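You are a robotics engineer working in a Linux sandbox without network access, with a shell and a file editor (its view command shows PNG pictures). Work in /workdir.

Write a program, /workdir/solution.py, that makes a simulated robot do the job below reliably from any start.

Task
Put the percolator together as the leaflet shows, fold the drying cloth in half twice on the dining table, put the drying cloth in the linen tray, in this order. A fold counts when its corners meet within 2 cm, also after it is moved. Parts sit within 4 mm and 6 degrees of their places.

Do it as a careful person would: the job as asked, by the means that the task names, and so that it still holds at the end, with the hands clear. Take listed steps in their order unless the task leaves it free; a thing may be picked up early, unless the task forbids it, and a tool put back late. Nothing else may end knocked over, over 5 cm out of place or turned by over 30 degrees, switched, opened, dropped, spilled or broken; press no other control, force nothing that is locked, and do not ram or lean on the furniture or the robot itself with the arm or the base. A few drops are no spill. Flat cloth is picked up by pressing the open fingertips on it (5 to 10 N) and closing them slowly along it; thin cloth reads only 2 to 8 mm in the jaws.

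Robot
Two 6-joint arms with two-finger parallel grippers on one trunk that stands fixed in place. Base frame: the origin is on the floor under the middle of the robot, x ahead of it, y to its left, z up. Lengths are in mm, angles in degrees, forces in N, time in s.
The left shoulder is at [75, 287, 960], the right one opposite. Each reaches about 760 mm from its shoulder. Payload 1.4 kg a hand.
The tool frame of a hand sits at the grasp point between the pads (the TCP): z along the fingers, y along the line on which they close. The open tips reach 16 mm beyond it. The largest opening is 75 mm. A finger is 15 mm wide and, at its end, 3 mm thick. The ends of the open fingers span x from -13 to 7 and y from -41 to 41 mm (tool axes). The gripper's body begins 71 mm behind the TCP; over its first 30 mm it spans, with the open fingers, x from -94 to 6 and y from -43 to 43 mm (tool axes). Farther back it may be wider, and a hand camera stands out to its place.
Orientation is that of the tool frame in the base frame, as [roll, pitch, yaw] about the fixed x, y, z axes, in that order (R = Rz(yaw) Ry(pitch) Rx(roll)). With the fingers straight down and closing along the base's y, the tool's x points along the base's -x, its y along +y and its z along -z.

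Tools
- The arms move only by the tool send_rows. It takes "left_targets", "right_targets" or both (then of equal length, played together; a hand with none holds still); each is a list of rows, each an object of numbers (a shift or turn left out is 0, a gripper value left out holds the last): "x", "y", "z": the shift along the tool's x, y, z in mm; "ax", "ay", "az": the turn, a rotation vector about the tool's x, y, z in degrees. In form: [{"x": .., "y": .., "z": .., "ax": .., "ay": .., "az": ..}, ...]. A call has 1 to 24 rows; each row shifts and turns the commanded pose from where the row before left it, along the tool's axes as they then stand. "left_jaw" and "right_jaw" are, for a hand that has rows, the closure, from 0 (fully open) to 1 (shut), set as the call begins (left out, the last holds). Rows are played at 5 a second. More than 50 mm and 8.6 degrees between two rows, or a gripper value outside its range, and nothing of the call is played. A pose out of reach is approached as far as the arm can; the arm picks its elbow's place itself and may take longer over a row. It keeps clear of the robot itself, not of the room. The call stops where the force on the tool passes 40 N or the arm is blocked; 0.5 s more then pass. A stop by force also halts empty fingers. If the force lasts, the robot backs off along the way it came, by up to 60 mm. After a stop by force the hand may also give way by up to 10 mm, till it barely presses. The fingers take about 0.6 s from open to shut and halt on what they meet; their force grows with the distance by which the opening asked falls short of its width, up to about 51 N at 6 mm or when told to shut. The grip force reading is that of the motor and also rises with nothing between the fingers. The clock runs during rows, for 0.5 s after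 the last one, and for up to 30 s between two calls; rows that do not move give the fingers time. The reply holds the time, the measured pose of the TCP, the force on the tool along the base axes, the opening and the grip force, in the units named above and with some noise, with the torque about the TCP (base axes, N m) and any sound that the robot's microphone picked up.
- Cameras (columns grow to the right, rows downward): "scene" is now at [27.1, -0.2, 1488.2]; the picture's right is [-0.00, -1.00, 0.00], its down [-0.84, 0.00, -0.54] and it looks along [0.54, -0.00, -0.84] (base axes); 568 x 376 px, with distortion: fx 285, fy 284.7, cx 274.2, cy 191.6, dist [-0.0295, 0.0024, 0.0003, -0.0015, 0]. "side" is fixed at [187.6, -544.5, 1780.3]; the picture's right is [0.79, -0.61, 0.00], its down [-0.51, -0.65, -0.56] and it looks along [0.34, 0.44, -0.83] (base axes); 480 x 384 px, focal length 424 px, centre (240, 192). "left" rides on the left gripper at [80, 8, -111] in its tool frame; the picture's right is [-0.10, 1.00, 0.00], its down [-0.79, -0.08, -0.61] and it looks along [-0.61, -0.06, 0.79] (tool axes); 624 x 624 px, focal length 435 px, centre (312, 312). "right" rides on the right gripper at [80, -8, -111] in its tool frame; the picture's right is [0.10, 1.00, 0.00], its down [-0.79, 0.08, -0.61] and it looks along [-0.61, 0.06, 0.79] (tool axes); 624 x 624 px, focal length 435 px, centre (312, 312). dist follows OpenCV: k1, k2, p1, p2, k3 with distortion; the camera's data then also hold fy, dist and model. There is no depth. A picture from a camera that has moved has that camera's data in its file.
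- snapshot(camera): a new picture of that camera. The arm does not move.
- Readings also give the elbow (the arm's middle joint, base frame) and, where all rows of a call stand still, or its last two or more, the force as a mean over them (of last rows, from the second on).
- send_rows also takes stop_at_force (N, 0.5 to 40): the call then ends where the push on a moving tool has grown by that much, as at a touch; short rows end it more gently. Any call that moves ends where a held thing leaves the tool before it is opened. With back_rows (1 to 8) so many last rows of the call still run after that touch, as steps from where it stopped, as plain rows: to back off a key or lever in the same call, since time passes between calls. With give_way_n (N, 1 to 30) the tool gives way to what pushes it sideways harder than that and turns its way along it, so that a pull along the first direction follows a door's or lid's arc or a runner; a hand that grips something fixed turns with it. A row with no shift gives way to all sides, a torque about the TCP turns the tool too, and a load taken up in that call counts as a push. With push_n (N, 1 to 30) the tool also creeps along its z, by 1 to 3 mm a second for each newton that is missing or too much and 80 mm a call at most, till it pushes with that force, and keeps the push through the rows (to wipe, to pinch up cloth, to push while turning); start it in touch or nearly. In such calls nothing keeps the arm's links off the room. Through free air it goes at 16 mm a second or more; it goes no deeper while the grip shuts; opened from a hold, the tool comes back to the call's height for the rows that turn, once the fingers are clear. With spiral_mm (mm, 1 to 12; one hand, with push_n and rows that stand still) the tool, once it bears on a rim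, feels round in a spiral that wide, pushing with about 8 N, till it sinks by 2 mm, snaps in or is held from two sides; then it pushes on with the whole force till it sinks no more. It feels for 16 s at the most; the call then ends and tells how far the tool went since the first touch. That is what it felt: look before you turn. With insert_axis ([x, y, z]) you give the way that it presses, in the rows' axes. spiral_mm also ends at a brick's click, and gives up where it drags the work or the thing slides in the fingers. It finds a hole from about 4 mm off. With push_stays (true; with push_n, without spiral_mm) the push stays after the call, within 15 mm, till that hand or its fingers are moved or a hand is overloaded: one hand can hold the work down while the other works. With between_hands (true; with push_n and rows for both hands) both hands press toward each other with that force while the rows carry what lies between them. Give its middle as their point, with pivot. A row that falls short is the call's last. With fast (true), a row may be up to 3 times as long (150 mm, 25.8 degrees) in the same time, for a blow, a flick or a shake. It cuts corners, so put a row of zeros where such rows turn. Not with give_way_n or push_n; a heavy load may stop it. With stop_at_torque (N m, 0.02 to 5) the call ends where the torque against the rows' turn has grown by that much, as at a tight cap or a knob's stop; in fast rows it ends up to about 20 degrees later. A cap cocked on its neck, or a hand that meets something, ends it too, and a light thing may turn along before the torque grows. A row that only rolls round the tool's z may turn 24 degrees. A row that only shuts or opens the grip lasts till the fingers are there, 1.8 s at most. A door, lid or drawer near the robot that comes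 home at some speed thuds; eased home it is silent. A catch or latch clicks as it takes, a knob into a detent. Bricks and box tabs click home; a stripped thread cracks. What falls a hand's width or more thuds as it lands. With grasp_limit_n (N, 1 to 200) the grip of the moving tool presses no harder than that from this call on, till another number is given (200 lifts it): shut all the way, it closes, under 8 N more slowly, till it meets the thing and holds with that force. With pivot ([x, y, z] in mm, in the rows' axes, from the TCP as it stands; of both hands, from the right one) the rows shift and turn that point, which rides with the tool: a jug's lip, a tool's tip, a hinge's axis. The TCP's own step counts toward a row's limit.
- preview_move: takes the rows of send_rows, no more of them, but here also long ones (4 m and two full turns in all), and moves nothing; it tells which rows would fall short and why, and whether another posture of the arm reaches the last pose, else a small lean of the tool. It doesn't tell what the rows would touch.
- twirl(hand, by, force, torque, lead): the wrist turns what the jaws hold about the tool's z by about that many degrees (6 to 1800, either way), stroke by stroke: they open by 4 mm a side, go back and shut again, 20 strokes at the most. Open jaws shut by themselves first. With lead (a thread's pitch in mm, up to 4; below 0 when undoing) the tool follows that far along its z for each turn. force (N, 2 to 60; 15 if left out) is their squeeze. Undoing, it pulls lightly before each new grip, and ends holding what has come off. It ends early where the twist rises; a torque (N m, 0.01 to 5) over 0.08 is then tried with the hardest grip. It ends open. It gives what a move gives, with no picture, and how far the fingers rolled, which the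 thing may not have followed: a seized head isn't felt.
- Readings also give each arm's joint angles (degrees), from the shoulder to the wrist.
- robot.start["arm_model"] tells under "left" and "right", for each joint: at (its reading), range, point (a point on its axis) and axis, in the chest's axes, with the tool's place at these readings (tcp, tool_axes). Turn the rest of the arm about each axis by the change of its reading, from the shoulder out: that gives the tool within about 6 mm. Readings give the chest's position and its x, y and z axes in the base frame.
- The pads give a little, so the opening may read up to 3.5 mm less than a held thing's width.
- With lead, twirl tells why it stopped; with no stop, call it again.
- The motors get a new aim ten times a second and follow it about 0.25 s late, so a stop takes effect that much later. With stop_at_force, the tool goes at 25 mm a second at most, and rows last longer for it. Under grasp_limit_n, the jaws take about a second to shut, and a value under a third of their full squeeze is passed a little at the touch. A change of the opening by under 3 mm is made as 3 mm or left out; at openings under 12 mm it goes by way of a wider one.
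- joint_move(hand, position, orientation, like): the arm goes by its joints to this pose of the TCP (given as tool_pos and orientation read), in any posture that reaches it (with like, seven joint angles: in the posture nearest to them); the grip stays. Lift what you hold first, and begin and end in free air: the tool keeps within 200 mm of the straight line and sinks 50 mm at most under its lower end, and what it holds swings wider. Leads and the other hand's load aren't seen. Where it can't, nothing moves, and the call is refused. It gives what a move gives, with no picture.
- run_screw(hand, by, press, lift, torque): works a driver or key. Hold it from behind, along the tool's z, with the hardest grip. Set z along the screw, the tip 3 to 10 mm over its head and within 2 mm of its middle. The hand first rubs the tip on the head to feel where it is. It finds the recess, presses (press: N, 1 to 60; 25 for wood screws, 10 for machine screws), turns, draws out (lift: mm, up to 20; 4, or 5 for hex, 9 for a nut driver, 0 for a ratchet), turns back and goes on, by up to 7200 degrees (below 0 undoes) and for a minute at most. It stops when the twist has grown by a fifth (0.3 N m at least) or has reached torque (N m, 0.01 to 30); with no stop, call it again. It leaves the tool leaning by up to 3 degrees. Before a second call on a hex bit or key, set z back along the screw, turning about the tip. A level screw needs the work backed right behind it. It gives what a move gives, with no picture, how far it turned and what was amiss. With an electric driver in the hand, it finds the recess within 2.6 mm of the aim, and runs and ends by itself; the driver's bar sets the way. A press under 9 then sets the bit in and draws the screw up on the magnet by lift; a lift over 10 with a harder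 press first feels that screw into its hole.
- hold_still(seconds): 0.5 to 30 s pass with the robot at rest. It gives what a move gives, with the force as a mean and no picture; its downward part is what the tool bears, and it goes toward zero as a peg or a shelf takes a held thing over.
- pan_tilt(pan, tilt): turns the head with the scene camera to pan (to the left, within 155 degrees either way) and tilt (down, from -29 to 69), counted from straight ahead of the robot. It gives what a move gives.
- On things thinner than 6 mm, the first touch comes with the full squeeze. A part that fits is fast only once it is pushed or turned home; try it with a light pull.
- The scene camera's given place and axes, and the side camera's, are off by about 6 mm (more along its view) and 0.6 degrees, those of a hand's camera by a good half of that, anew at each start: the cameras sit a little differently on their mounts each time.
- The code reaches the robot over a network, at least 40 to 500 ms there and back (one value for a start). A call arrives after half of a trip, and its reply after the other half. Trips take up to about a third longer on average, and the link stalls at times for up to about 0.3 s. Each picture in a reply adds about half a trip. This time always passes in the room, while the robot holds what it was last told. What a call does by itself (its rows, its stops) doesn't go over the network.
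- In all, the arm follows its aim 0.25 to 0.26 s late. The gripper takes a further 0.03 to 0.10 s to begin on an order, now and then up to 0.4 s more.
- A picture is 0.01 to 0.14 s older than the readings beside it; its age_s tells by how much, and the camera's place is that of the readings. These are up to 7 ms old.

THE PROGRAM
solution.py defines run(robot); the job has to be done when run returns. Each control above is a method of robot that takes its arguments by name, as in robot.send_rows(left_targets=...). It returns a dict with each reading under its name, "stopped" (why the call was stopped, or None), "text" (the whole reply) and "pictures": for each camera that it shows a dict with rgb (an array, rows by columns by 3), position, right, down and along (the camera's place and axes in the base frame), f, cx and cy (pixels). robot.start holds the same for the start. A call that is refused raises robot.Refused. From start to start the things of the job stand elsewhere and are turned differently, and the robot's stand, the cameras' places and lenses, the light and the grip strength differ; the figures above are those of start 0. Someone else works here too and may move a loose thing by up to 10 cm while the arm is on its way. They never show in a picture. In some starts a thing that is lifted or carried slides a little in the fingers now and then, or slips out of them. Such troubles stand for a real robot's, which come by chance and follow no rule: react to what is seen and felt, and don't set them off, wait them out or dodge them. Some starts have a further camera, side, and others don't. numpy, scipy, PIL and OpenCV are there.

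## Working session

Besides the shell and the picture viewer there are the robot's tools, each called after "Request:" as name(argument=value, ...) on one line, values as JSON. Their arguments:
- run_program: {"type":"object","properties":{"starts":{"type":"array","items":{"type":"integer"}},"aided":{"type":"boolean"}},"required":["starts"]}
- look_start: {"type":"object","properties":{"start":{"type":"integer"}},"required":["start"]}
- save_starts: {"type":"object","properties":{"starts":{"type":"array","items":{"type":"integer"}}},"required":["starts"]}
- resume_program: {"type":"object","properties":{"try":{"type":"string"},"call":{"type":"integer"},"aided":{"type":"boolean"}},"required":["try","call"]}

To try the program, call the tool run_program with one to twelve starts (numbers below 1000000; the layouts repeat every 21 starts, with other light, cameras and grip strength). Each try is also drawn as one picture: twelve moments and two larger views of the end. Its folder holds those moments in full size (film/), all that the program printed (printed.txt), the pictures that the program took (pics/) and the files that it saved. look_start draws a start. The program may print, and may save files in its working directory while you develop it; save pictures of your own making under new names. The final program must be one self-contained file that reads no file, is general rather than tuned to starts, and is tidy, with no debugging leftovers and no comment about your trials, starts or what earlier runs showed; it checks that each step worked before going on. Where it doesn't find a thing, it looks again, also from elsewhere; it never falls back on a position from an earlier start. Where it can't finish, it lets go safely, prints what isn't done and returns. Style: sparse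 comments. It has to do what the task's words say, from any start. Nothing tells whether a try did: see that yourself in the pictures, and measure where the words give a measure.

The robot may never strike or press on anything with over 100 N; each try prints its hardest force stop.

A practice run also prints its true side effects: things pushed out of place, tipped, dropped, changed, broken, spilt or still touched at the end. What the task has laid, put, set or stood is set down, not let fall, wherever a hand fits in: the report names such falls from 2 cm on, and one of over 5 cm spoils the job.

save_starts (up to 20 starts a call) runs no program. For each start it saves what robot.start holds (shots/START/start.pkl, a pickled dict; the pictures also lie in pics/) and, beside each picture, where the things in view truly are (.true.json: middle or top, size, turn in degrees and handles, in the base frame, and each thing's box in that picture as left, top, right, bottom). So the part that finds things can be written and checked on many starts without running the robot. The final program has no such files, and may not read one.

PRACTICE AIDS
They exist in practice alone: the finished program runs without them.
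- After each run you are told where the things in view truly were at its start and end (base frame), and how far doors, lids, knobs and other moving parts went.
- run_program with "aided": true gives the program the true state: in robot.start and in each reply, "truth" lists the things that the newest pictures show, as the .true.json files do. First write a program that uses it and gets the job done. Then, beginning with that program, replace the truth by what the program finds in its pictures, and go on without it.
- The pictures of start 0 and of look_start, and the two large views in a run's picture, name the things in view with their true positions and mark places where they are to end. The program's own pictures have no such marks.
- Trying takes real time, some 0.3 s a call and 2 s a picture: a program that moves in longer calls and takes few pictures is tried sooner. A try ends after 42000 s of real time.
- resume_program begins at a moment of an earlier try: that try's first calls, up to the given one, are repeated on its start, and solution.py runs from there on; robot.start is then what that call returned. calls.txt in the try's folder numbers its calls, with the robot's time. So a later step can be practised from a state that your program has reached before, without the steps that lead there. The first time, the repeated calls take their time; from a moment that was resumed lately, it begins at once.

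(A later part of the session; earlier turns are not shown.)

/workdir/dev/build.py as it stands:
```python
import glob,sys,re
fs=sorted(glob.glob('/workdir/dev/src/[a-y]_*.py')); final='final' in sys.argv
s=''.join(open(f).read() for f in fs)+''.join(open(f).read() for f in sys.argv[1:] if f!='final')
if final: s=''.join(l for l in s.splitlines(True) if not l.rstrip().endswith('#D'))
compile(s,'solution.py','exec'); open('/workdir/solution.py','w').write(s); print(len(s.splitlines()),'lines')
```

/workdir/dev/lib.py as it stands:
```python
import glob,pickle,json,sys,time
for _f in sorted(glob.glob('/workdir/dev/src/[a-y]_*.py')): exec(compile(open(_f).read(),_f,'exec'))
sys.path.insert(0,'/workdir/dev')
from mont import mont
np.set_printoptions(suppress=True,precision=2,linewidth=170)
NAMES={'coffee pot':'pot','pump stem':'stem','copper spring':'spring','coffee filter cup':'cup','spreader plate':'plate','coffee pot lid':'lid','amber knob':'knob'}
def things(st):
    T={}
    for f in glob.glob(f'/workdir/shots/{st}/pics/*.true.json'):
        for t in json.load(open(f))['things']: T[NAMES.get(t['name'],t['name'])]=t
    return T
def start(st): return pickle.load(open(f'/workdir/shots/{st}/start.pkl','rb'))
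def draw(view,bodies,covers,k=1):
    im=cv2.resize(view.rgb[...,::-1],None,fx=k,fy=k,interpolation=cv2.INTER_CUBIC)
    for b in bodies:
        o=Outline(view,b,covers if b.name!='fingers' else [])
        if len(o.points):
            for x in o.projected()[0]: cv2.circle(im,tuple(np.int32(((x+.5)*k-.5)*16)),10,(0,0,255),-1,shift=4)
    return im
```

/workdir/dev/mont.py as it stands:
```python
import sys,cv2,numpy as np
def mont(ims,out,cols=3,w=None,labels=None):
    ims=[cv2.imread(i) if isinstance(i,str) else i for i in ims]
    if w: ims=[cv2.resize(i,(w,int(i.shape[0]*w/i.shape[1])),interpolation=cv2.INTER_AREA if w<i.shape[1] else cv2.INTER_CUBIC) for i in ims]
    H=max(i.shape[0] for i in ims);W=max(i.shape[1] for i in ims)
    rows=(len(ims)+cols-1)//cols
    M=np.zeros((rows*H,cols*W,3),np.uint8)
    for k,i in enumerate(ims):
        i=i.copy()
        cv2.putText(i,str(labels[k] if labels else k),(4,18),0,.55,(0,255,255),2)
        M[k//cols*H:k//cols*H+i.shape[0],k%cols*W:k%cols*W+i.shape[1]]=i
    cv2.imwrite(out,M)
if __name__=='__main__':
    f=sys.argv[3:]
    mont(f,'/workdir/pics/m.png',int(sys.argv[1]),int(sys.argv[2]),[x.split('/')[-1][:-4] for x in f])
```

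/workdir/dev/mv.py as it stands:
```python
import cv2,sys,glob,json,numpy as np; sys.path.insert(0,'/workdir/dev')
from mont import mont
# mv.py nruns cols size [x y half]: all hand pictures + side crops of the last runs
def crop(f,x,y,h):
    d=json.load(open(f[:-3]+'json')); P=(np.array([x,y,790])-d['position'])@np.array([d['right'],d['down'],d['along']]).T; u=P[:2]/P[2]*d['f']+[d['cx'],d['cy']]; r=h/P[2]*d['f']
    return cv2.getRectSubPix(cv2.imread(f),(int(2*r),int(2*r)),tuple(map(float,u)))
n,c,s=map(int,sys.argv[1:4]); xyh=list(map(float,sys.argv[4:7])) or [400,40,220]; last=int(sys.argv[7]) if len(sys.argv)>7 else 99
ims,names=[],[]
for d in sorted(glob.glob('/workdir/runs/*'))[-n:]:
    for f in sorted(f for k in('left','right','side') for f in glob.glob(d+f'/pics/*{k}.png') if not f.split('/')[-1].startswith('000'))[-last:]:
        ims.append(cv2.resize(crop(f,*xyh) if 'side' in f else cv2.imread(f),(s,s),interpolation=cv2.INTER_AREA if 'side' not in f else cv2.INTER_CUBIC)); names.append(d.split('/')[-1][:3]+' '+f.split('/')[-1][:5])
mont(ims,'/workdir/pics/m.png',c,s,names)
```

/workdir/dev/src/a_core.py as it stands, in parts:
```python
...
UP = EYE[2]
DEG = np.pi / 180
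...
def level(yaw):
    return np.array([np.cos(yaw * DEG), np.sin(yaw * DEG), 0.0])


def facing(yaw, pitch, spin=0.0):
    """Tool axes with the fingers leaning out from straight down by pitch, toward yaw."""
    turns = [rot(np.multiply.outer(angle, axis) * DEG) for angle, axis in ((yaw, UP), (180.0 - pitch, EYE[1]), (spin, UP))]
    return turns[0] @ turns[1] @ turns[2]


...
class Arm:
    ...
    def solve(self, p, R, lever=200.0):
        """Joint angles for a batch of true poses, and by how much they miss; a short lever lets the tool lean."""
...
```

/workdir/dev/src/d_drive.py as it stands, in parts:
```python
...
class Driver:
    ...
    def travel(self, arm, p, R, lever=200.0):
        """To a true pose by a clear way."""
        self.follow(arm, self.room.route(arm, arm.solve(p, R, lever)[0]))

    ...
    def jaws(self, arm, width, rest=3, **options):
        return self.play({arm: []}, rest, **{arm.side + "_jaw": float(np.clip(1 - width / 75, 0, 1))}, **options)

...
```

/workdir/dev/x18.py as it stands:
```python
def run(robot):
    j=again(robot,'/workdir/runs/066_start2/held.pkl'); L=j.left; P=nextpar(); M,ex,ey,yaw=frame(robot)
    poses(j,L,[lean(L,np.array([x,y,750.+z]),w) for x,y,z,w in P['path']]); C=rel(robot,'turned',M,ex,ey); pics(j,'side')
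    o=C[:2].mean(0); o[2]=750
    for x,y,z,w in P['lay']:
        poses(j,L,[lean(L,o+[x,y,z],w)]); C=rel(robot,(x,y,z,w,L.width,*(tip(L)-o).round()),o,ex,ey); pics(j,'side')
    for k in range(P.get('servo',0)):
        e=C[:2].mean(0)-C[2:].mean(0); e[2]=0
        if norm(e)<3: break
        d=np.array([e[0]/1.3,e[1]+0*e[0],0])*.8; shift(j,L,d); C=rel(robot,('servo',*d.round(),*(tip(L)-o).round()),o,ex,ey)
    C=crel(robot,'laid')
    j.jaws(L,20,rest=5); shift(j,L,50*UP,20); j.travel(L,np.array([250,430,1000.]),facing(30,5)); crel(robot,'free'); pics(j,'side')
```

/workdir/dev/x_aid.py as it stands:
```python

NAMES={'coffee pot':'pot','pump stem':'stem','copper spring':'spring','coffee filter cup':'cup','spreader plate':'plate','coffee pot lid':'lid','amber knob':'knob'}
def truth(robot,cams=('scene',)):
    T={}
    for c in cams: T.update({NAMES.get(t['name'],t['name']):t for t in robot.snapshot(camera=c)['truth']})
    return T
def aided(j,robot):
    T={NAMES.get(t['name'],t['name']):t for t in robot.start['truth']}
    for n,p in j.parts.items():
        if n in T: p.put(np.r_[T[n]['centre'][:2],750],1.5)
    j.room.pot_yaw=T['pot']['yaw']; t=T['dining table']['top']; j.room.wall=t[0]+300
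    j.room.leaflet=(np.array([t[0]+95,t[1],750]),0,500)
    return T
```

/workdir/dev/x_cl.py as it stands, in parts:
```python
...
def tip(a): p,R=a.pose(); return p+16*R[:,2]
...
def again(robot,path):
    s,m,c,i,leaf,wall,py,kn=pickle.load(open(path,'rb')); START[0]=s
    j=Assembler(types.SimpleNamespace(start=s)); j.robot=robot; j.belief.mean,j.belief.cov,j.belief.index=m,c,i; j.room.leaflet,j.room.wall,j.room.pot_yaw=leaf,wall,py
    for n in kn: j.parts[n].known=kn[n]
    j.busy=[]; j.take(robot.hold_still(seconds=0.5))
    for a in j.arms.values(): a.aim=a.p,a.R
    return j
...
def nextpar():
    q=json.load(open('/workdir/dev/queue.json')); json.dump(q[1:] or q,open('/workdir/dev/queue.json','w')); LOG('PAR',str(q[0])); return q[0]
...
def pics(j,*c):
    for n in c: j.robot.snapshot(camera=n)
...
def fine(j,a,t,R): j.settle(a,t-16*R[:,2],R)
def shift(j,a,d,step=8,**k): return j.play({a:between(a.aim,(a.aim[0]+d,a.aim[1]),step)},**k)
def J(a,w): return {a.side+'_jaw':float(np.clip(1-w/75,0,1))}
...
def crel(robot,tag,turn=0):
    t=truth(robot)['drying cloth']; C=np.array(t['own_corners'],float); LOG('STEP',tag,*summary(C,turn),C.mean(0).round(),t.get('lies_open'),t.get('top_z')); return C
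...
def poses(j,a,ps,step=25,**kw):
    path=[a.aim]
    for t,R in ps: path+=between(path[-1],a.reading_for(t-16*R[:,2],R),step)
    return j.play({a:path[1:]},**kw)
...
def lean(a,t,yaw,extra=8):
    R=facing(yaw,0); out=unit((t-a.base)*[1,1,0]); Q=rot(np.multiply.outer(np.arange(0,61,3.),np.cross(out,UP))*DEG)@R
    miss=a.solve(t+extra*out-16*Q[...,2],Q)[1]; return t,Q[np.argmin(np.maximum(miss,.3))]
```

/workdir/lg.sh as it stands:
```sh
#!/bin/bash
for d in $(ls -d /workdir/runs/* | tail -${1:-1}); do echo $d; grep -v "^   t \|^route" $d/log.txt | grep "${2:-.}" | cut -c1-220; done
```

View /workdir/pics/m.png

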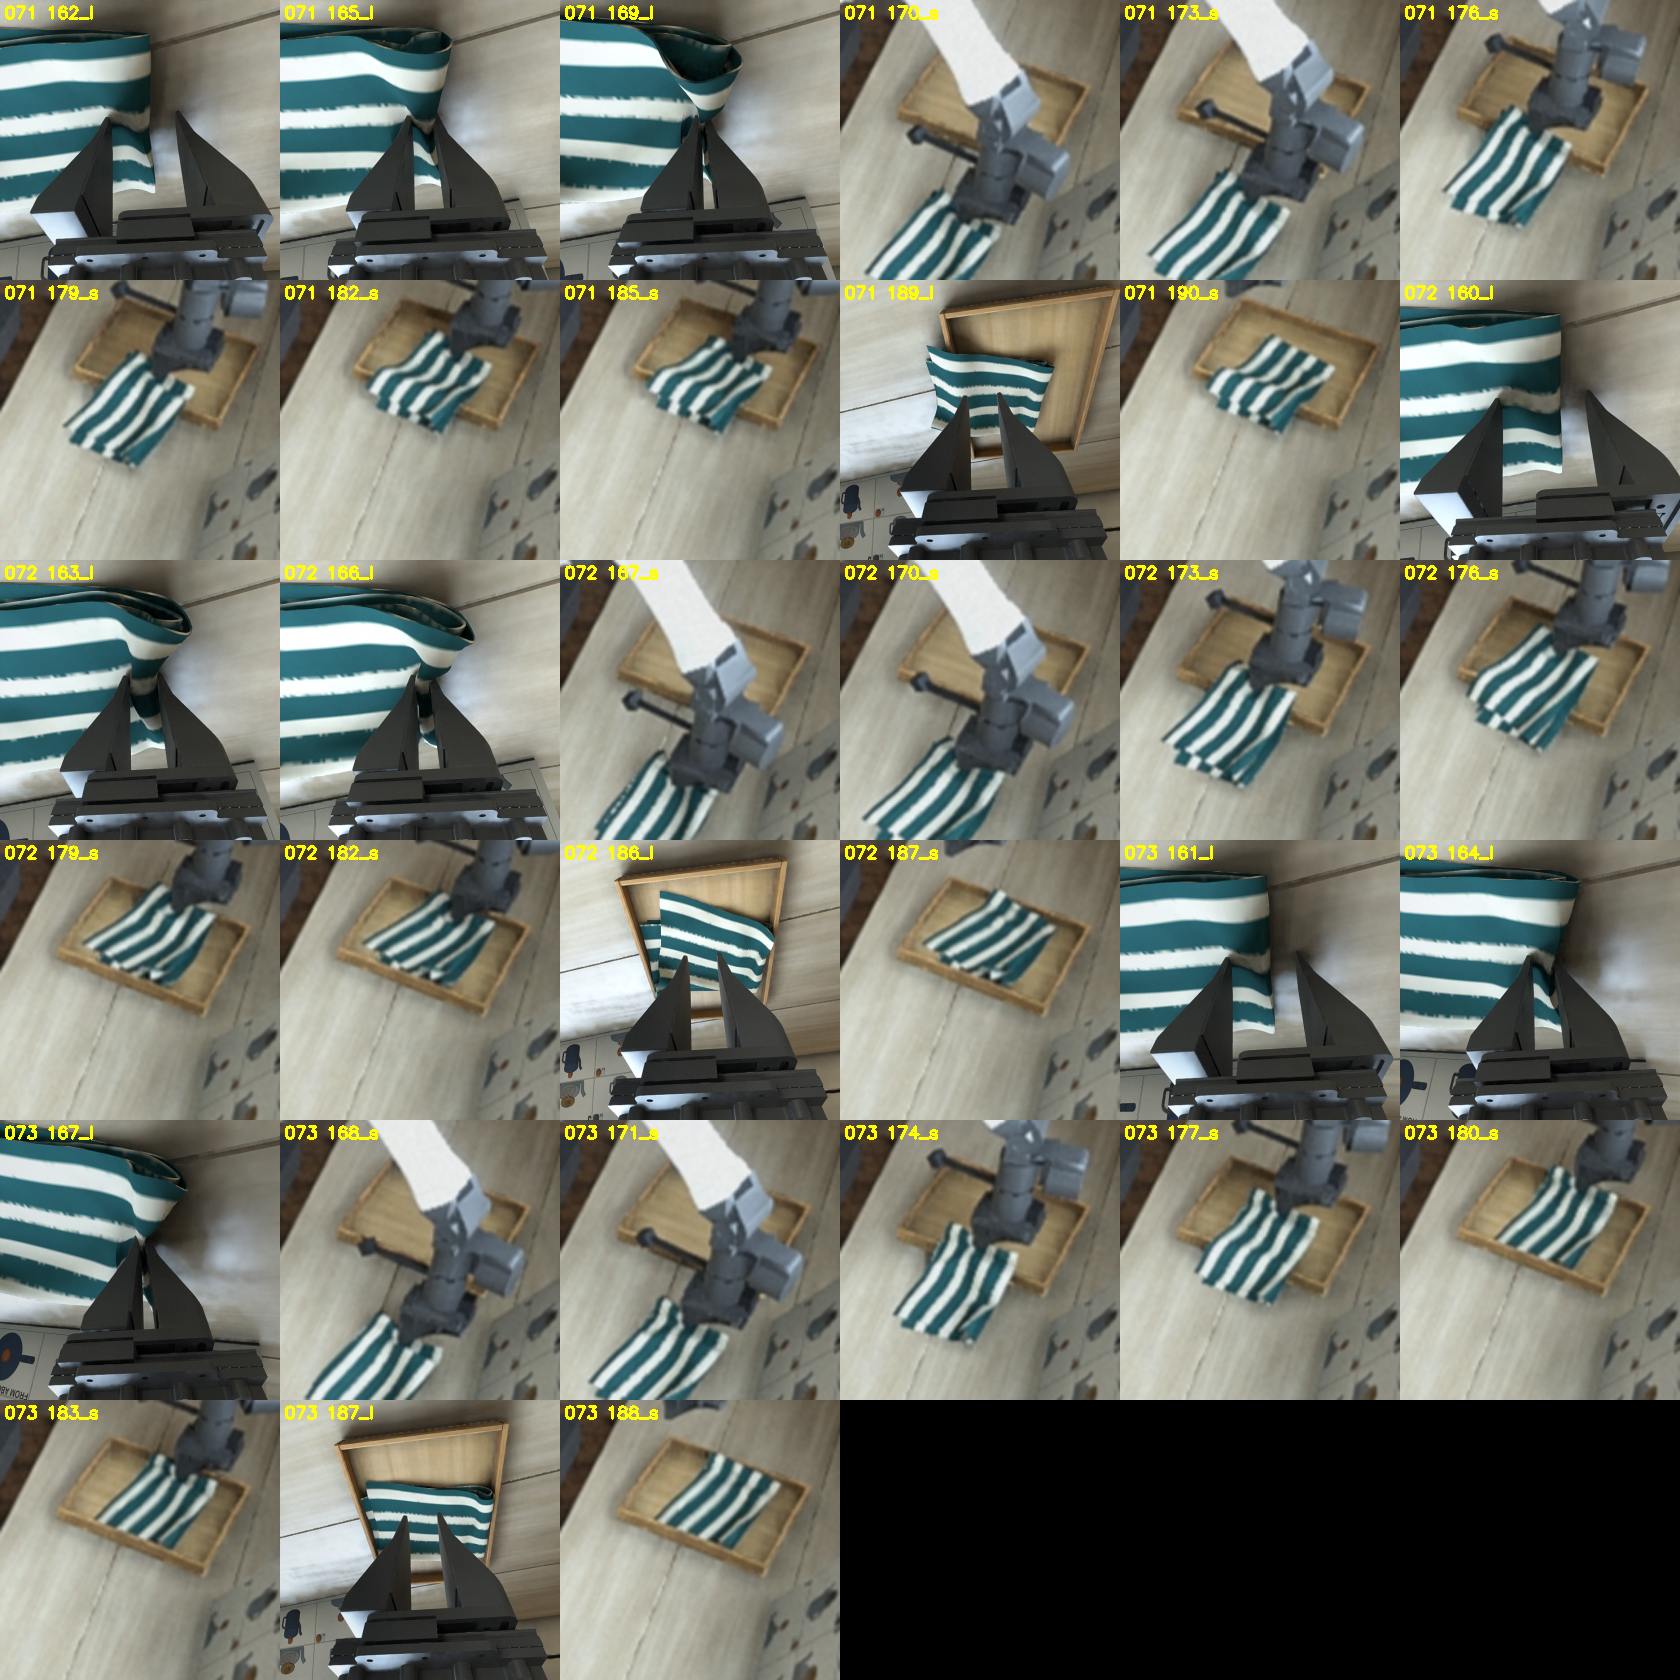

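```bash
cd /workdir; cat dev/t5.py | head -20; cat > dev/t10.py <<'E'
from t5 import *
for name,a,t in(('crease',L,[440,170,760]),('tunnel',L,[385,175,762]),('tray',L,[330,420,775]),('trayfar',L,[520,400,980]),('tray2',L,[460,520,775]),('tray2far',L,[660,520,980])):
  for yaw in(-99,-60,-9,30):
    s=''
    for pitch in(45,60,70):
      for spin in(90,-90):
        R=facing(yaw,pitch,spin); q,m=a.solve(np.array(t,float)-16*R[:,2],R); s+=f' {pitch}/{spin}:{m:4.0f}'
    print(name,yaw,s)
E
cd dev; python3 t10.py
```

```text
import sys; sys.path.insert(0,'/workdir/dev')
from lib import *
import types
s=start(2); j=Driver(types.SimpleNamespace(start=s)); L,Rr=j.left,j.right
def gap(pl,Rl,pr,Rr_,wl=4,wr=3):
    ql,ml=L.solve(pl-16*Rl[:,2],Rl); qr,mr=Rr.solve(pr-16*Rr_[:,2],Rr_)
    a,ra=j.room.balls(L,ql,wl); b,rb=j.room.balls(Rr,qr,wr)
    d=norm(a[:,None]-b)-ra[:,None]-rb; big=(ra[:,None]>0)&(rb>0); d=np.where(big,d,999); i,k=np.unravel_index(d.argmin(),d.shape)
    return round(d.min(),1),i-len(a),k-len(b),a[i].round(),b[k].round(),round(float(ml),1),round(float(mr),1)
if __name__=='__main__':
    Rr_=facing(-1.5,48,-90)
    print(gap(np.array([471.6,45.4,785.5]),facing(-26.5,0),np.array([374,42,776.]),Rr_,50))
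    for ky in(-25,0,-45,-60,-90):
        for ry in(0,20):
            print(ky,ry,gap(np.array([468,45,757.]),facing(ky,0),np.array([374,42,776.]),facing(ry,48,-90)))
    for ky in(-25,0,-45):
        print(ky,'+90',gap(np.array([468,45,757.]),facing(ky,0),np.array([374,42,776.]),facing(0,48,90)))
crease -99  45/90: 104 45/-90:   0 60/90:  63 60/-90:   0 70/90:  35 70/-90:   0
crease -60  45/90:  41 45/-90:   0 60/90:  27 60/-90:   0 70/90:  11 70/-90:   0
crease -9  45/90:   0 45/-90:   0 60/90:   0 60/-90:   0 70/90:  15 70/-90:  29
crease 30  45/90:   0 45/-90:  65 60/90:   0 60/-90:  48 70/90:   0 70/-90:  29
tunnel -99  45/90:  98 45/-90:   0 60/90:  59 60/-90:   0 70/90:  31 70/-90:   0
tunnel -60  45/90:  36 45/-90:   0 60/90:  26 60/-90:   0 70/90:  25 70/-90:   0
tunnel -9  45/90:   0 45/-90:   0 60/90:   0 60/-90:  15 70/90:  26 70/-90:  46
tunnel 30  45/90:   0 45/-90:  73 60/90:   0 60/-90:  59 70/90:   0 70/-90:  46
tray -99  45/90:   7 45/-90:   0 60/90:   8 60/-90:  24 70/90:  33 70/-90:  50
tray -60  45/90:  75 45/-90:   0 60/90:  39 60/-90:   0 70/90:  13 70/-90:   0
tray -9  45/90:  20 45/-90:   0 60/90:  25 60/-90:   0 70/90:  39 70/-90:   0
tray 30  45/90:   0 45/-90:   4 60/90:  62 60/-90:  32 70/90:  42 70/-90: 108
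trayfar -99  45/90: 117 45/-90:  93 60/90: 126 60/-90: 109 70/90: 135 70/-90: 120
trayfar -60  45/90: 132 45/-90:  10 60/90:  97 60/-90:   5 70/90:  68 70/-90:   5
trayfar -9  45/90:   0 45/-90:   0 60/90:   0 60/-90:   0 70/90:   0 70/-90:   0
trayfar 30  45/90:   0 45/-90:   0 60/90:   0 60/-90:   0 70/90:   0 70/-90:   0
tray2 -99  45/90:  51 45/-90:  65 60/90:  79 60/-90:  99 70/90: 100 70/-90: 121
tray2 -60  45/90:  98 45/-90:   0 60/90:  68 60/-90:  15 70/90:  54 70/-90:  28
tray2 -9  45/90:  30 45/-90:   0 60/90:  14 60/-90:   0 70/90:   0 70/-90:   0
tray2 30  45/90:   0 45/-90:   0 60/90:   0 60/-90:   0 70/90:   2 70/-90:   4
tray2far -99  45/90: 191 45/-90: 185 60/90: 207 60/-90: 226 70/90: 218 70/-90: 187
tray2far -60  45/90: 145 45/-90: 107 60/90: 103 60/-90:  94 70/90:  72 70/-90:  82
tray2far -9  45/90:   0 45/-90:  11 60/90:   0 60/-90:   0 70/90:   0 70/-90:   0
tray2far 30  45/90:   0 45/-90:   0 60/90:   0 60/-90:   0 70/90:   0 70/-90:   0
```

```bash
cd /workdir; cat >> dev/x_cl.py <<'E'
def rail(t,yaw,pitch,spin,w):
    return t+w/2*(np.cos(pitch*DEG)*level(yaw)+np.sin(pitch*DEG)*UP),facing(yaw,pitch,spin)
def goto(j,a,t,R): j.travel(a,t-16*R[:,2],R)
def railclose(j,a,t,yaw,pitch,spin,w,n=4,rise=0,G=40):
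    for k in range(1,n+1):
        x=w*(1-k/n); poses(j,a,[rail(t+rise*UP*k/n,yaw,pitch,spin,max(x,3))],rest=1 if k<n else 6,grasp_limit_n=G,**J(a,x))
E
cat > dev/x20.py <<'E'
def run(robot):
    j=again(robot,'/workdir/runs/041_start2/square.pkl'); L,Rr=j.left,j.right; P=nextpar()
    crel(robot,'start',-9); V=lambda x,y,z=0: np.array([x,y,750.+z]); T=V(417,411); tx=level(-9); ty=level(81); p=P['p']; w=P['w']
    E=V(432,186,1); j.jaws(L,w); goto(j,L,*rail(E+20*ty+50*UP,-99,p,-90,w)); poses(j,L,[rail(E+20*ty+8*UP,-99,p,-90,w)],10); fine(j,L,*rail(E+20*ty+8*UP,-99,p,-90,w))
    poses(j,L,[rail(E+20*ty,-99,p,-90,w)],4); pics(j,'left'); E=E-P['d']*ty
    poses(j,L,[rail(E,-99,p,-90,w)],6); crel(robot,('in',*(tip(L)-rail(E,-99,p,-90,w)[0]).round(),*L.force),-9); pics(j,'left')
    railclose(j,L,E,-99,p,-90,w,rise=P['rise']); crel(robot,('held',L.width),-9); pics(j,'left'); t=tip(L)
    poses(j,L,[(t+80*UP-15*ty,facing(-99,45,-90)),(t+230*UP-90*ty,facing(-99,30,-90))]); crel(robot,'hang',-9); pics(j,'side')
    A=T+8*UP+95*tx; poses(j,L,[(A+230*UP,facing(-9,45,-90))]); crel(robot,'hang',81); pics(j,'side')
    for s,h in((10,180),(75,115),(200,12)): poses(j,L,[(A-s*tx+h*UP,facing(-9,35,-90))]); crel(robot,(s,h),81)
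    j.jaws(L,20,rest=5); shift(j,L,30*UP-25*tx,15); shift(j,L,70*UP,15); poses(j,L,[lean(L,T+170*UP-100*tx,-9)]); pics(j,'left'); crel(robot,'RESULT',81)
E
cat > dev/queue.json <<'E'
[{"p":60,"w":50,"d":18,"rise":4},{"p":68,"w":45,"d":25,"rise":9}]
E
python3 dev/build.py dev/x_aid.py dev/x_cl.py dev/x20.py
```

```text
1156 lines
```

Request:
resume_program(try="041_start2", call=124, aided=true)

```text
start 2: the program ran to its end; ended at 199 s after 38 calls; force stops 0; side effects: none; picture: runs/074_start2/film.png
truly, at the start (base frame, mm): coffee pot middle [456.0, -267.0, 807.0], turned -1.0 degrees; pump stem middle [338.0, -400.0, 815.0], turned 165.0 degrees; copper spring middle [645.0, -360.0, 760.0], turned 36.0 degrees; coffee filter cup middle [234.0, -426.0, 770.0], turned -76.0 degrees; spreader plate middle [266.0, -219.0, 757.0], turned 1.0 degrees; coffee pot lid middle [470.0, -401.0, 773.0], turned -155.0 degrees; amber knob middle [236.0, -337.0, 765.0], turned 2.0 degrees; drying cloth middle [375.0, 41.0, 751.0], its own corners [[226.0, -164.0, 751.0], [508.0, -166.0, 751.0], [517.0, 237.0, 751.0], [235.0, 239.0, 751.0]], 100% lying open; dining table top [471.0, 30.0, 750.0], turned -90.0 degrees; linen tray top [417.0, 411.0, 757.0], turned -99.0 degrees; leaflet middle [666.0, 38.0, 883.0], turned -87.0 degrees
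truly, at the end (base frame, mm): coffee pot middle [456.0, -267.0, 807.0], turned -1.0 degrees; pump stem middle [338.0, -400.0, 815.0], turned 165.0 degrees; copper spring middle [645.0, -360.0, 760.0], turned 36.0 degrees; coffee filter cup middle [234.0, -426.0, 770.0], turned -76.0 degrees; spreader plate middle [266.0, -219.0, 757.0], turned 1.0 degrees; coffee pot lid middle [470.0, -401.0, 773.0], turned -155.0 degrees; amber knob middle [236.0, -337.0, 765.0], turned 2.0 degrees; drying cloth middle [402.0, 422.0, 762.0], its own corners [[502.0, 341.0, 762.0], [497.0, 348.0, 759.0], [493.0, 360.0, 758.0], [475.0, 347.0, 758.0]], 27% lying open; dining table top [471.0, 30.0, 750.0], turned -90.0 degrees; linen tray top [417.0, 411.0, 757.0], turned -99.0 degrees; linen tray middle [417.0, 411.0, 765.0], turned -99.0 degrees
```

Request:
resume_program(try="041_start2", call=124, aided=true)

```text
start 2: the program ran to its end; ended at 199 s after 38 calls; force stops 1, the hardest at 50 N; side effects: none; picture: runs/075_start2/film.png
truly, at the start (base frame, mm): coffee pot middle [456.0, -267.0, 807.0], turned -1.0 degrees; pump stem middle [338.0, -400.0, 815.0], turned 165.0 degrees; copper spring middle [645.0, -360.0, 760.0], turned 36.0 degrees; coffee filter cup middle [234.0, -426.0, 770.0], turned -76.0 degrees; spreader plate middle [266.0, -219.0, 757.0], turned 1.0 degrees; coffee pot lid middle [470.0, -401.0, 773.0], turned -155.0 degrees; amber knob middle [236.0, -337.0, 765.0], turned 2.0 degrees; drying cloth middle [375.0, 41.0, 751.0], its own corners [[226.0, -164.0, 751.0], [508.0, -166.0, 751.0], [517.0, 237.0, 751.0], [235.0, 239.0, 751.0]], 100% lying open; dining table top [471.0, 30.0, 750.0], turned -90.0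 degrees; linen tray top [417.0, 411.0, 757.0], turned -99.0 degrees; leaflet middle [666.0, 38.0, 883.0], turned -87.0 degrees
truly, at the end (base frame, mm): coffee pot middle [456.0, -267.0, 807.0], turned -1.0 degrees; pump stem middle [338.0, -400.0, 815.0], turned 165.0 degrees; copper spring middle [645.0, -360.0, 760.0], turned 36.0 degrees; coffee filter cup middle [234.0, -426.0, 770.0], turned -76.0 degrees; spreader plate middle [266.0, -219.0, 757.0], turned 1.0 degrees; coffee pot lid middle [470.0, -401.0, 773.0], turned -155.0 degrees; amber knob middle [236.0, -337.0, 765.0], turned 2.0 degrees; drying cloth middle [403.0, 420.0, 763.0], its own corners [[503.0, 338.0, 762.0], [501.0, 351.0, 758.0], [495.0, 361.0, 758.0], [478.0, 346.0, 758.0]], 27% lying open; dining table top [471.0, 30.0, 750.0], turned -90.0 degrees; linen tray top [417.0, 411.0, 757.0], turned -99.0 degrees; linen tray middle [417.0, 411.0, 765.0], turned -99.0 degrees
```

```bash
cd /workdir; ./lg.sh 2 "SHORT\|STEP\|RESULT"; python3 dev/mv.py 2 6 280 420 280 260
```

```text
/workdir/runs/074_start2
STEP start 42 [[3, -18], [7, -13], [1, 9], [-11, 22]] [3, 1, 2, 1] [342.   0. 752.] 0.28 777.0
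STEP in 7.0 11.0 5.0 1.1 4.1 3.5 42 [[3, -18], [7, -13], [1, 9], [-11, 22]] [3, 1, 2, 1] [342.   0. 752.] 0.28 777.0
STEP held 3.6 39 [[2, -16], [8, -12], [1, 9], [-11, 20]] [3, 1, 2, 1] [341. -16. 752.] 0.27 776.0
STEP hang 32 [[-7, -10], [-2, -5], [8, -3], [1, 18]] [32, 33, 37, 44] [358.  76. 786.] 0.07 991.0
STEP hang 21 [[-8, -8], [-1, -3], [9, 0], [-1, 11]] [48, 46, 50, 54] [509. 336. 800.] 0.07 999.0
STEP 10 180 31 [[-9, -12], [1, -6], [11, 0], [-2, 18]] [8, 8, 8, 8] [504. 342. 758.] 0.07 951.0
STEP 75 115 33 [[-9, -14], [0, -5], [11, 0], [-2, 18]] [11, 9, 8, 8] [506. 341. 759.] 0.15 884.0
STEP 200 12 28 [[-6, -11], [0, -5], [11, 0], [-5, 16]] [12, 9, 8, 8] [492. 349. 759.] 0.26 799.0
STEP RESULT 28 [[-6, -11], [0, -5], [11, 0], [-5, 16]] [12, 9, 8, 8] [492. 349. 759.] 0.27 798.0
/workdir/runs/075_start2
STEP start 42 [[3, -18], [7, -13], [1, 9], [-11, 22]] [3, 1, 2, 1] [342.   0. 752.] 0.28 777.0
STEP in 14.0 34.0 10.0 0.1 0.2 -0.1 42 [[3, -18], [7, -13], [1, 9], [-11, 22]] [3, 1, 2, 1] [342.   0. 752.] 0.28 777.0
STEP held 3.3 39 [[2, -16], [7, -13], [2, 9], [-11, 20]] [3, 1, 2, 1] [339. -18. 752.] 0.28 775.0
STEP hang 41 [[-8, -11], [-3, -8], [6, -6], [5, 25]] [29, 30, 35, 43] [367.  70. 784.] 0.07 991.0
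STEP hang 26 [[-13, -8], [2, -4], [13, -2], [-2, 14]] [45, 42, 45, 52] [514. 338. 796.] 0.08 997.0
STEP 10 180 35 [[-13, -12], [4, -8], [13, -1], [-4, 22]] [8, 8, 8, 8] [515. 344. 758.] 0.08 949.0
STEP 75 115 29 [[-13, -10], [4, -7], [13, 0], [-4, 18]] [8, 8, 8, 8] [516. 344. 758.] 0.15 880.0
STEP 200 12 27 [[-10, -10], [3, -6], [12, 1], [-5, 16]] [11, 9, 8, 8] [494. 348. 759.] 0.26 789.0
STEP RESULT 27 [[-9, -10], [3, -6], [12, 1], [-6, 16]] [12, 8, 8, 8] [494. 349. 759.] 0.27 789.0
```

View /workdir/pics/m.png

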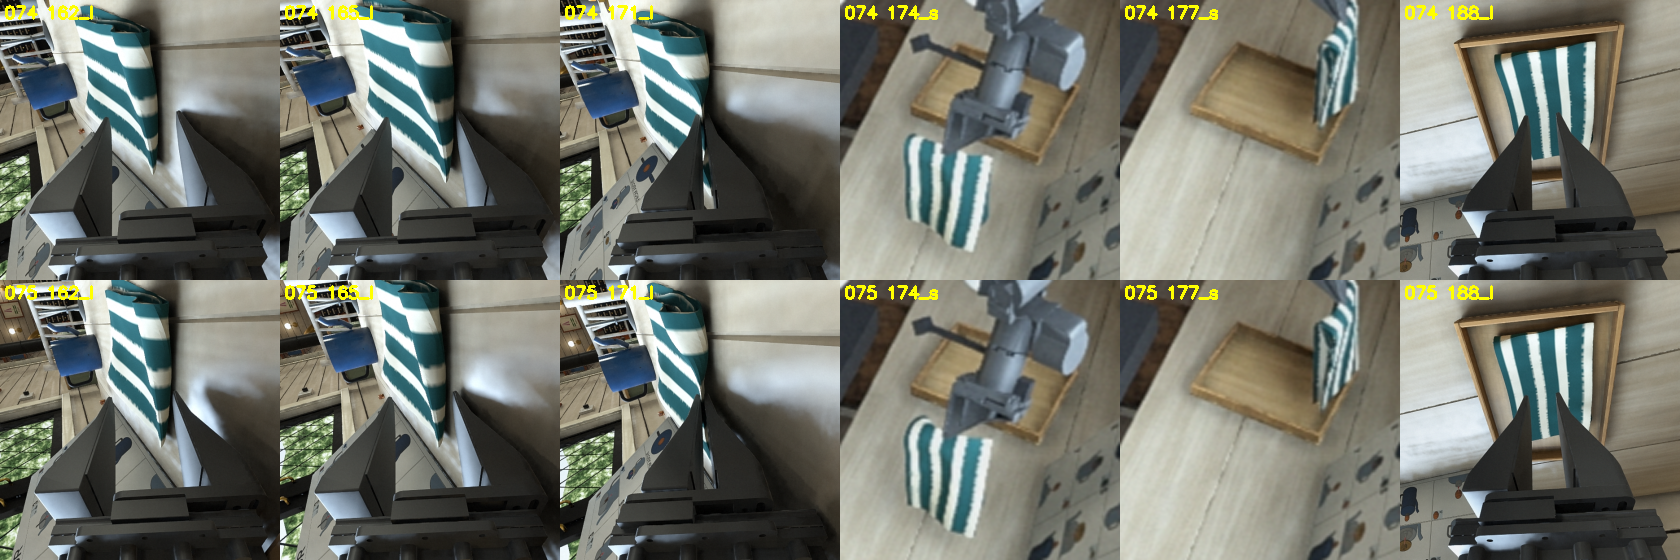

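```bash
cd /workdir
python3 - <<'E'
import json
path=[[475,185,110,-75],[440,130,185,-10],[400,70,190,50]]
json.dump([{"path":path,"lay":[[-10,48,165,78],[-5,45,125,80],[55,45,72,80],[115,45,20,80]]},
{"path":path,"lay":[[-30,45,165,78],[-25,40,128,80],[45,42,80,80],[118,42,20,80]]},
{"path":path,"lay":[[-15,35,165,78],[-10,33,125,80],[55,38,72,80],[118,42,20,80]]}],open('dev/queue.json','w'))
E
sed -i 's/j.jaws(L,20,rest=5); shift(j,L,50\*UP,20);/j.jaws(L,20,rest=5); shift(j,L,50*UP+15*unit((L.base-L.p)*[1,1,0]),20);/' dev/x18.py
python3 dev/build.py dev/x_aid.py dev/x_cl.py dev/x18.py
```

```text
1157 lines
```

Request:
resume_program(try="066_start2", call=49, aided=true)

```text
start 2: the program ran to its end; ended at 93 s after 23 calls; force stops 0; side effects: none; picture: runs/076_start2/film.png
truly, at the start (base frame, mm): coffee pot middle [456.0, -267.0, 807.0], turned -1.0 degrees; pump stem middle [338.0, -400.0, 815.0], turned 165.0 degrees; copper spring middle [645.0, -360.0, 760.0], turned 36.0 degrees; coffee filter cup middle [234.0, -426.0, 770.0], turned -76.0 degrees; spreader plate middle [266.0, -219.0, 757.0], turned 1.0 degrees; coffee pot lid middle [470.0, -401.0, 773.0], turned -155.0 degrees; amber knob middle [236.0, -337.0, 765.0], turned 2.0 degrees; drying cloth middle [375.0, 41.0, 751.0], its own corners [[226.0, -164.0, 751.0], [508.0, -166.0, 751.0], [517.0, 237.0, 751.0], [235.0, 239.0, 751.0]], 100% lying open; dining table top [471.0, 30.0, 750.0], turned -90.0 degrees; linen tray top [417.0, 411.0, 757.0], turned -99.0 degrees; leaflet middle [666.0, 38.0, 883.0], turned -87.0 degrees
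truly, at the end (base frame, mm): coffee pot middle [456.0, -267.0, 807.0], turned -1.0 degrees; pump stem middle [338.0, -400.0, 815.0], turned 165.0 degrees; copper spring middle [645.0, -360.0, 760.0], turned 36.0 degrees; coffee filter cup middle [234.0, -426.0, 770.0], turned -76.0 degrees; spreader plate middle [266.0, -219.0, 757.0], turned 1.0 degrees; coffee pot lid middle [470.0, -401.0, 773.0], turned -155.0 degrees; amber knob middle [236.0, -337.0, 765.0], turned 2.0 degrees; drying cloth middle [438.0, -30.0, 759.0], its own corners [[359.0, -97.0, 752.0], [366.0, -93.0, 751.0], [372.0, -117.0, 751.0], [393.0, -99.0, 754.0]], 25% lying open; dining table top [471.0, 30.0, 750.0], turned -90.0 degrees; linen tray top [417.0, 411.0, 757.0], turned -99.0 degrees; linen tray middle [417.0, 411.0, 765.0], turned -99.0 degrees
```

Request:
resume_program(try="066_start2", call=49, aided=true)

```text
start 2: the program ran to its end; ended at 93 s after 23 calls; force stops 0; side effects: none; picture: runs/077_start2/film.png
truly, at the start (base frame, mm): coffee pot middle [456.0, -267.0, 807.0], turned -1.0 degrees; pump stem middle [338.0, -400.0, 815.0], turned 165.0 degrees; copper spring middle [645.0, -360.0, 760.0], turned 36.0 degrees; coffee filter cup middle [234.0, -426.0, 770.0], turned -76.0 degrees; spreader plate middle [266.0, -219.0, 757.0], turned 1.0 degrees; coffee pot lid middle [470.0, -401.0, 773.0], turned -155.0 degrees; amber knob middle [236.0, -337.0, 765.0], turned 2.0 degrees; drying cloth middle [375.0, 41.0, 751.0], its own corners [[226.0, -164.0, 751.0], [508.0, -166.0, 751.0], [517.0, 237.0, 751.0], [235.0, 239.0, 751.0]], 100% lying open; dining table top [471.0, 30.0, 750.0], turned -90.0 degrees; linen tray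 top [417.0, 411.0, 757.0], turned -99.0 degrees; leaflet middle [666.0, 38.0, 883.0], turned -87.0 degrees
truly, at the end (base frame, mm): coffee pot middle [456.0, -267.0, 807.0], turned -1.0 degrees; pump stem middle [338.0, -400.0, 815.0], turned 165.0 degrees; copper spring middle [645.0, -360.0, 760.0], turned 36.0 degrees; coffee filter cup middle [234.0, -426.0, 770.0], turned -76.0 degrees; spreader plate middle [266.0, -219.0, 757.0], turned 1.0 degrees; coffee pot lid middle [470.0, -401.0, 773.0], turned -155.0 degrees; amber knob middle [236.0, -337.0, 765.0], turned 2.0 degrees; drying cloth middle [436.0, -31.0, 759.0], its own corners [[358.0, -97.0, 753.0], [366.0, -94.0, 751.0], [360.0, -103.0, 753.0], [384.0, -103.0, 754.0]], 25% lying open; dining table top [471.0, 30.0, 750.0], turned -90.0 degrees; linen tray top [417.0, 411.0, 757.0], turned -99.0 degrees; linen tray middle [417.0, 411.0, 765.0], turned -99.0 degrees
```

Request:
resume_program(try="066_start2", call=49, aided=true)

```text
start 2: the program ran to its end; ended at 93 s after 23 calls; force stops 0; side effects: none; picture: runs/078_start2/film.png
truly, at the start (base frame, mm): coffee pot middle [456.0, -267.0, 807.0], turned -1.0 degrees; pump stem middle [338.0, -400.0, 815.0], turned 165.0 degrees; copper spring middle [645.0, -360.0, 760.0], turned 36.0 degrees; coffee filter cup middle [234.0, -426.0, 770.0], turned -76.0 degrees; spreader plate middle [266.0, -219.0, 757.0], turned 1.0 degrees; coffee pot lid middle [470.0, -401.0, 773.0], turned -155.0 degrees; amber knob middle [236.0, -337.0, 765.0], turned 2.0 degrees; drying cloth middle [375.0, 41.0, 751.0], its own corners [[226.0, -164.0, 751.0], [508.0, -166.0, 751.0], [517.0, 237.0, 751.0], [235.0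, 239.0, 751.0]], 100% lying open; dining table top [471.0, 30.0, 750.0], turned -90.0 degrees; linen tray top [417.0, 411.0, 757.0], turned -99.0 degrees; leaflet middle [666.0, 38.0, 883.0], turned -87.0 degrees
truly, at the end (base frame, mm): coffee pot middle [456.0, -267.0, 807.0], turned -1.0 degrees; pump stem middle [338.0, -400.0, 815.0], turned 165.0 degrees; copper spring middle [645.0, -360.0, 760.0], turned 36.0 degrees; coffee filter cup middle [234.0, -426.0, 770.0], turned -76.0 degrees; spreader plate middle [266.0, -219.0, 757.0], turned 1.0 degrees; coffee pot lid middle [470.0, -401.0, 773.0], turned -155.0 degrees; amber knob middle [236.0, -337.0, 765.0], turned 2.0 degrees; drying cloth middle [437.0, -30.0, 759.0], its own corners [[359.0, -96.0, 752.0], [366.0, -92.0, 751.0], [365.0, -103.0, 753.0], [388.0, -105.0, 754.0]], 24% lying open; dining table top [471.0, 30.0, 750.0], turned -90.0 degrees; linen tray top [417.0, 411.0, 757.0], turned -99.0 degrees; linen tray middle [417.0, 411.0, 765.0], turned -99.0 degrees
```

```bash
cd /workdir; ./lg.sh 3 "SHORT\|STEP\|RESULT"; python3 dev/mv.py 3 5 300 430 -10 150 5
```

```text
/workdir/runs/076_start2
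STEP turned x [-6  2  6 16] y [-155 -151  -17  -18] z [ 3  1 60 57]
SHORT left hand out of reach, approached as far as the arm can: row 6 (row 6: joint 6 at its end (1 is at the shoulder); short by 10.0 mm and 3.0 degrees)
STEP -10 48 165 78 2.1 -8.0 58.0 158.0 x [ -4   4 -33  -3] y [-2  2 -1  2] z [ 3  1 43 40]
SHORT left hand out of reach, approached as far as the arm can: row 1 (row 1: joint 6 at its end (1 is at the shoulder); short by 15.0 mm and 2.0 degrees)
STEP -5 45 125 80 2.1 -6.0 58.0 156.0 x [ -4   4 -30  -6] y [-2  2 -4  1] z [ 3  1 42 39]
STEP 55 45 72 80 2.1 56.0 47.0 75.0 x [-3  4 13 31] y [ -2   2 -13  -5] z [2 1 2 5]
STEP 115 45 20 80 2.1 117.0 44.0 27.0 x [-3  4 14 31] y [ -2   2 -16  -4] z [3 1 3 5]
STEP laid 34 [[-14, 3], [-8, 7], [2, -11], [20, 1]] [3, 1, 3, 5] [ 374. -100.  753.] 0.23 794.0
STEP free 34 [[-14, 4], [-6, 8], [0, -16], [20, 2]] [2, 1, 1, 4] [ 372. -102.  752.] 0.25 795.0
/workdir/runs/077_start2
STEP turned x [-6  2  7 17] y [-155 -152  -18  -18] z [ 3  1 59 57]
SHORT left hand out of reach, approached as far as the arm can: row 6 (row 6: joint 6 at its end (1 is at the shoulder); short by 16.0 mm and 4.0 degrees)
STEP -30 45 165 78 2.1 -23.0 59.0 158.0 x [ -4   4 -48 -26] y [-2  2 -2  3] z [ 3  1 44 41]
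SHORT left hand out of reach, approached as far as the arm can: row 1 (row 1: joint 6 at its end (1 is at the shoulder); short by 16.0 mm and 3.0 degrees)
STEP -25 40 128 80 2.1 -22.0 59.0 158.0 x [ -4   4 -50 -24] y [-2  2 -2  2] z [ 3  1 45 41]
SHORT left hand out of reach, approached as far as the arm can: row 4 (row 4: joint 6 at its end (1 is at the shoulder); short by 10.0 mm and 1.0 degrees)
STEP 45 42 80 80 2.1 25.0 49.0 105.0 x [-4  4 -9 24] y [ -3   2 -13  -4] z [3 1 1 4]
STEP 118 42 20 80 2.1 120.0 40.0 23.0 x [-4  4  0 24] y [-2  2  1 -2] z [2 1 4 4]
STEP laid 28 [[-10, -1], [-2, 2], [-6, 2], [18, -2]] [2, 1, 4, 4] [368. -96. 753.] 0.23 794.0
STEP free 27 [[-9, 2], [-1, 5], [-7, -4], [17, -4]] [3, 1, 3, 4] [367. -99. 753.] 0.25 789.0
/workdir/runs/078_start2
STEP turned x [-5  2  7 16] y [-154 -150  -17  -18] z [ 3  1 59 57]
SHORT left hand out of reach, approached as far as the arm can: row 6 (row 6: joint 6 at its end (1 is at the shoulder); short by 15.0 mm and 3.0 degrees)
STEP -15 35 165 78 2.1 -11.0 49.0 158.0 x [ -3   3 -34 -14] y [ -2   2 -12  -7] z [ 3  1 43 40]
SHORT left hand out of reach, approached as far as the arm can: row 1 (row 1: joint 6 at its end (1 is at the shoulder); short by 16.0 mm and 3.0 degrees)
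STEP -10 33 125 80 2.1 -10.0 49.0 158.0 x [ -3   3 -35 -11] y [ -2   2 -12  -8] z [ 3  1 44 41]
SHORT left hand out of reach, approached as far as the arm can: row 5 (row 5: joint 6 at its end (1 is at the shoulder); short by 20.0 mm and 2.0 degrees)
STEP 55 38 72 80 2.1 43.0 43.0 91.0 x [-3  3  2 25] y [ -2   2 -18 -10] z [2 1 1 4]
STEP 118 42 20 80 2.1 121.0 41.0 23.0 x [-3  3  2 25] y [-2  2 -5 -9] z [2 1 3 4]
STEP laid 29 [[-10, 2], [-3, 6], [-4, -2], [18, -6]] [2, 1, 3, 4] [369. -98. 752.] 0.24 793.0
STEP free 30 [[-10, 3], [-4, 7], [-4, -4], [18, -6]] [2, 1, 3, 4] [370. -99. 752.] 0.24 789.0
```

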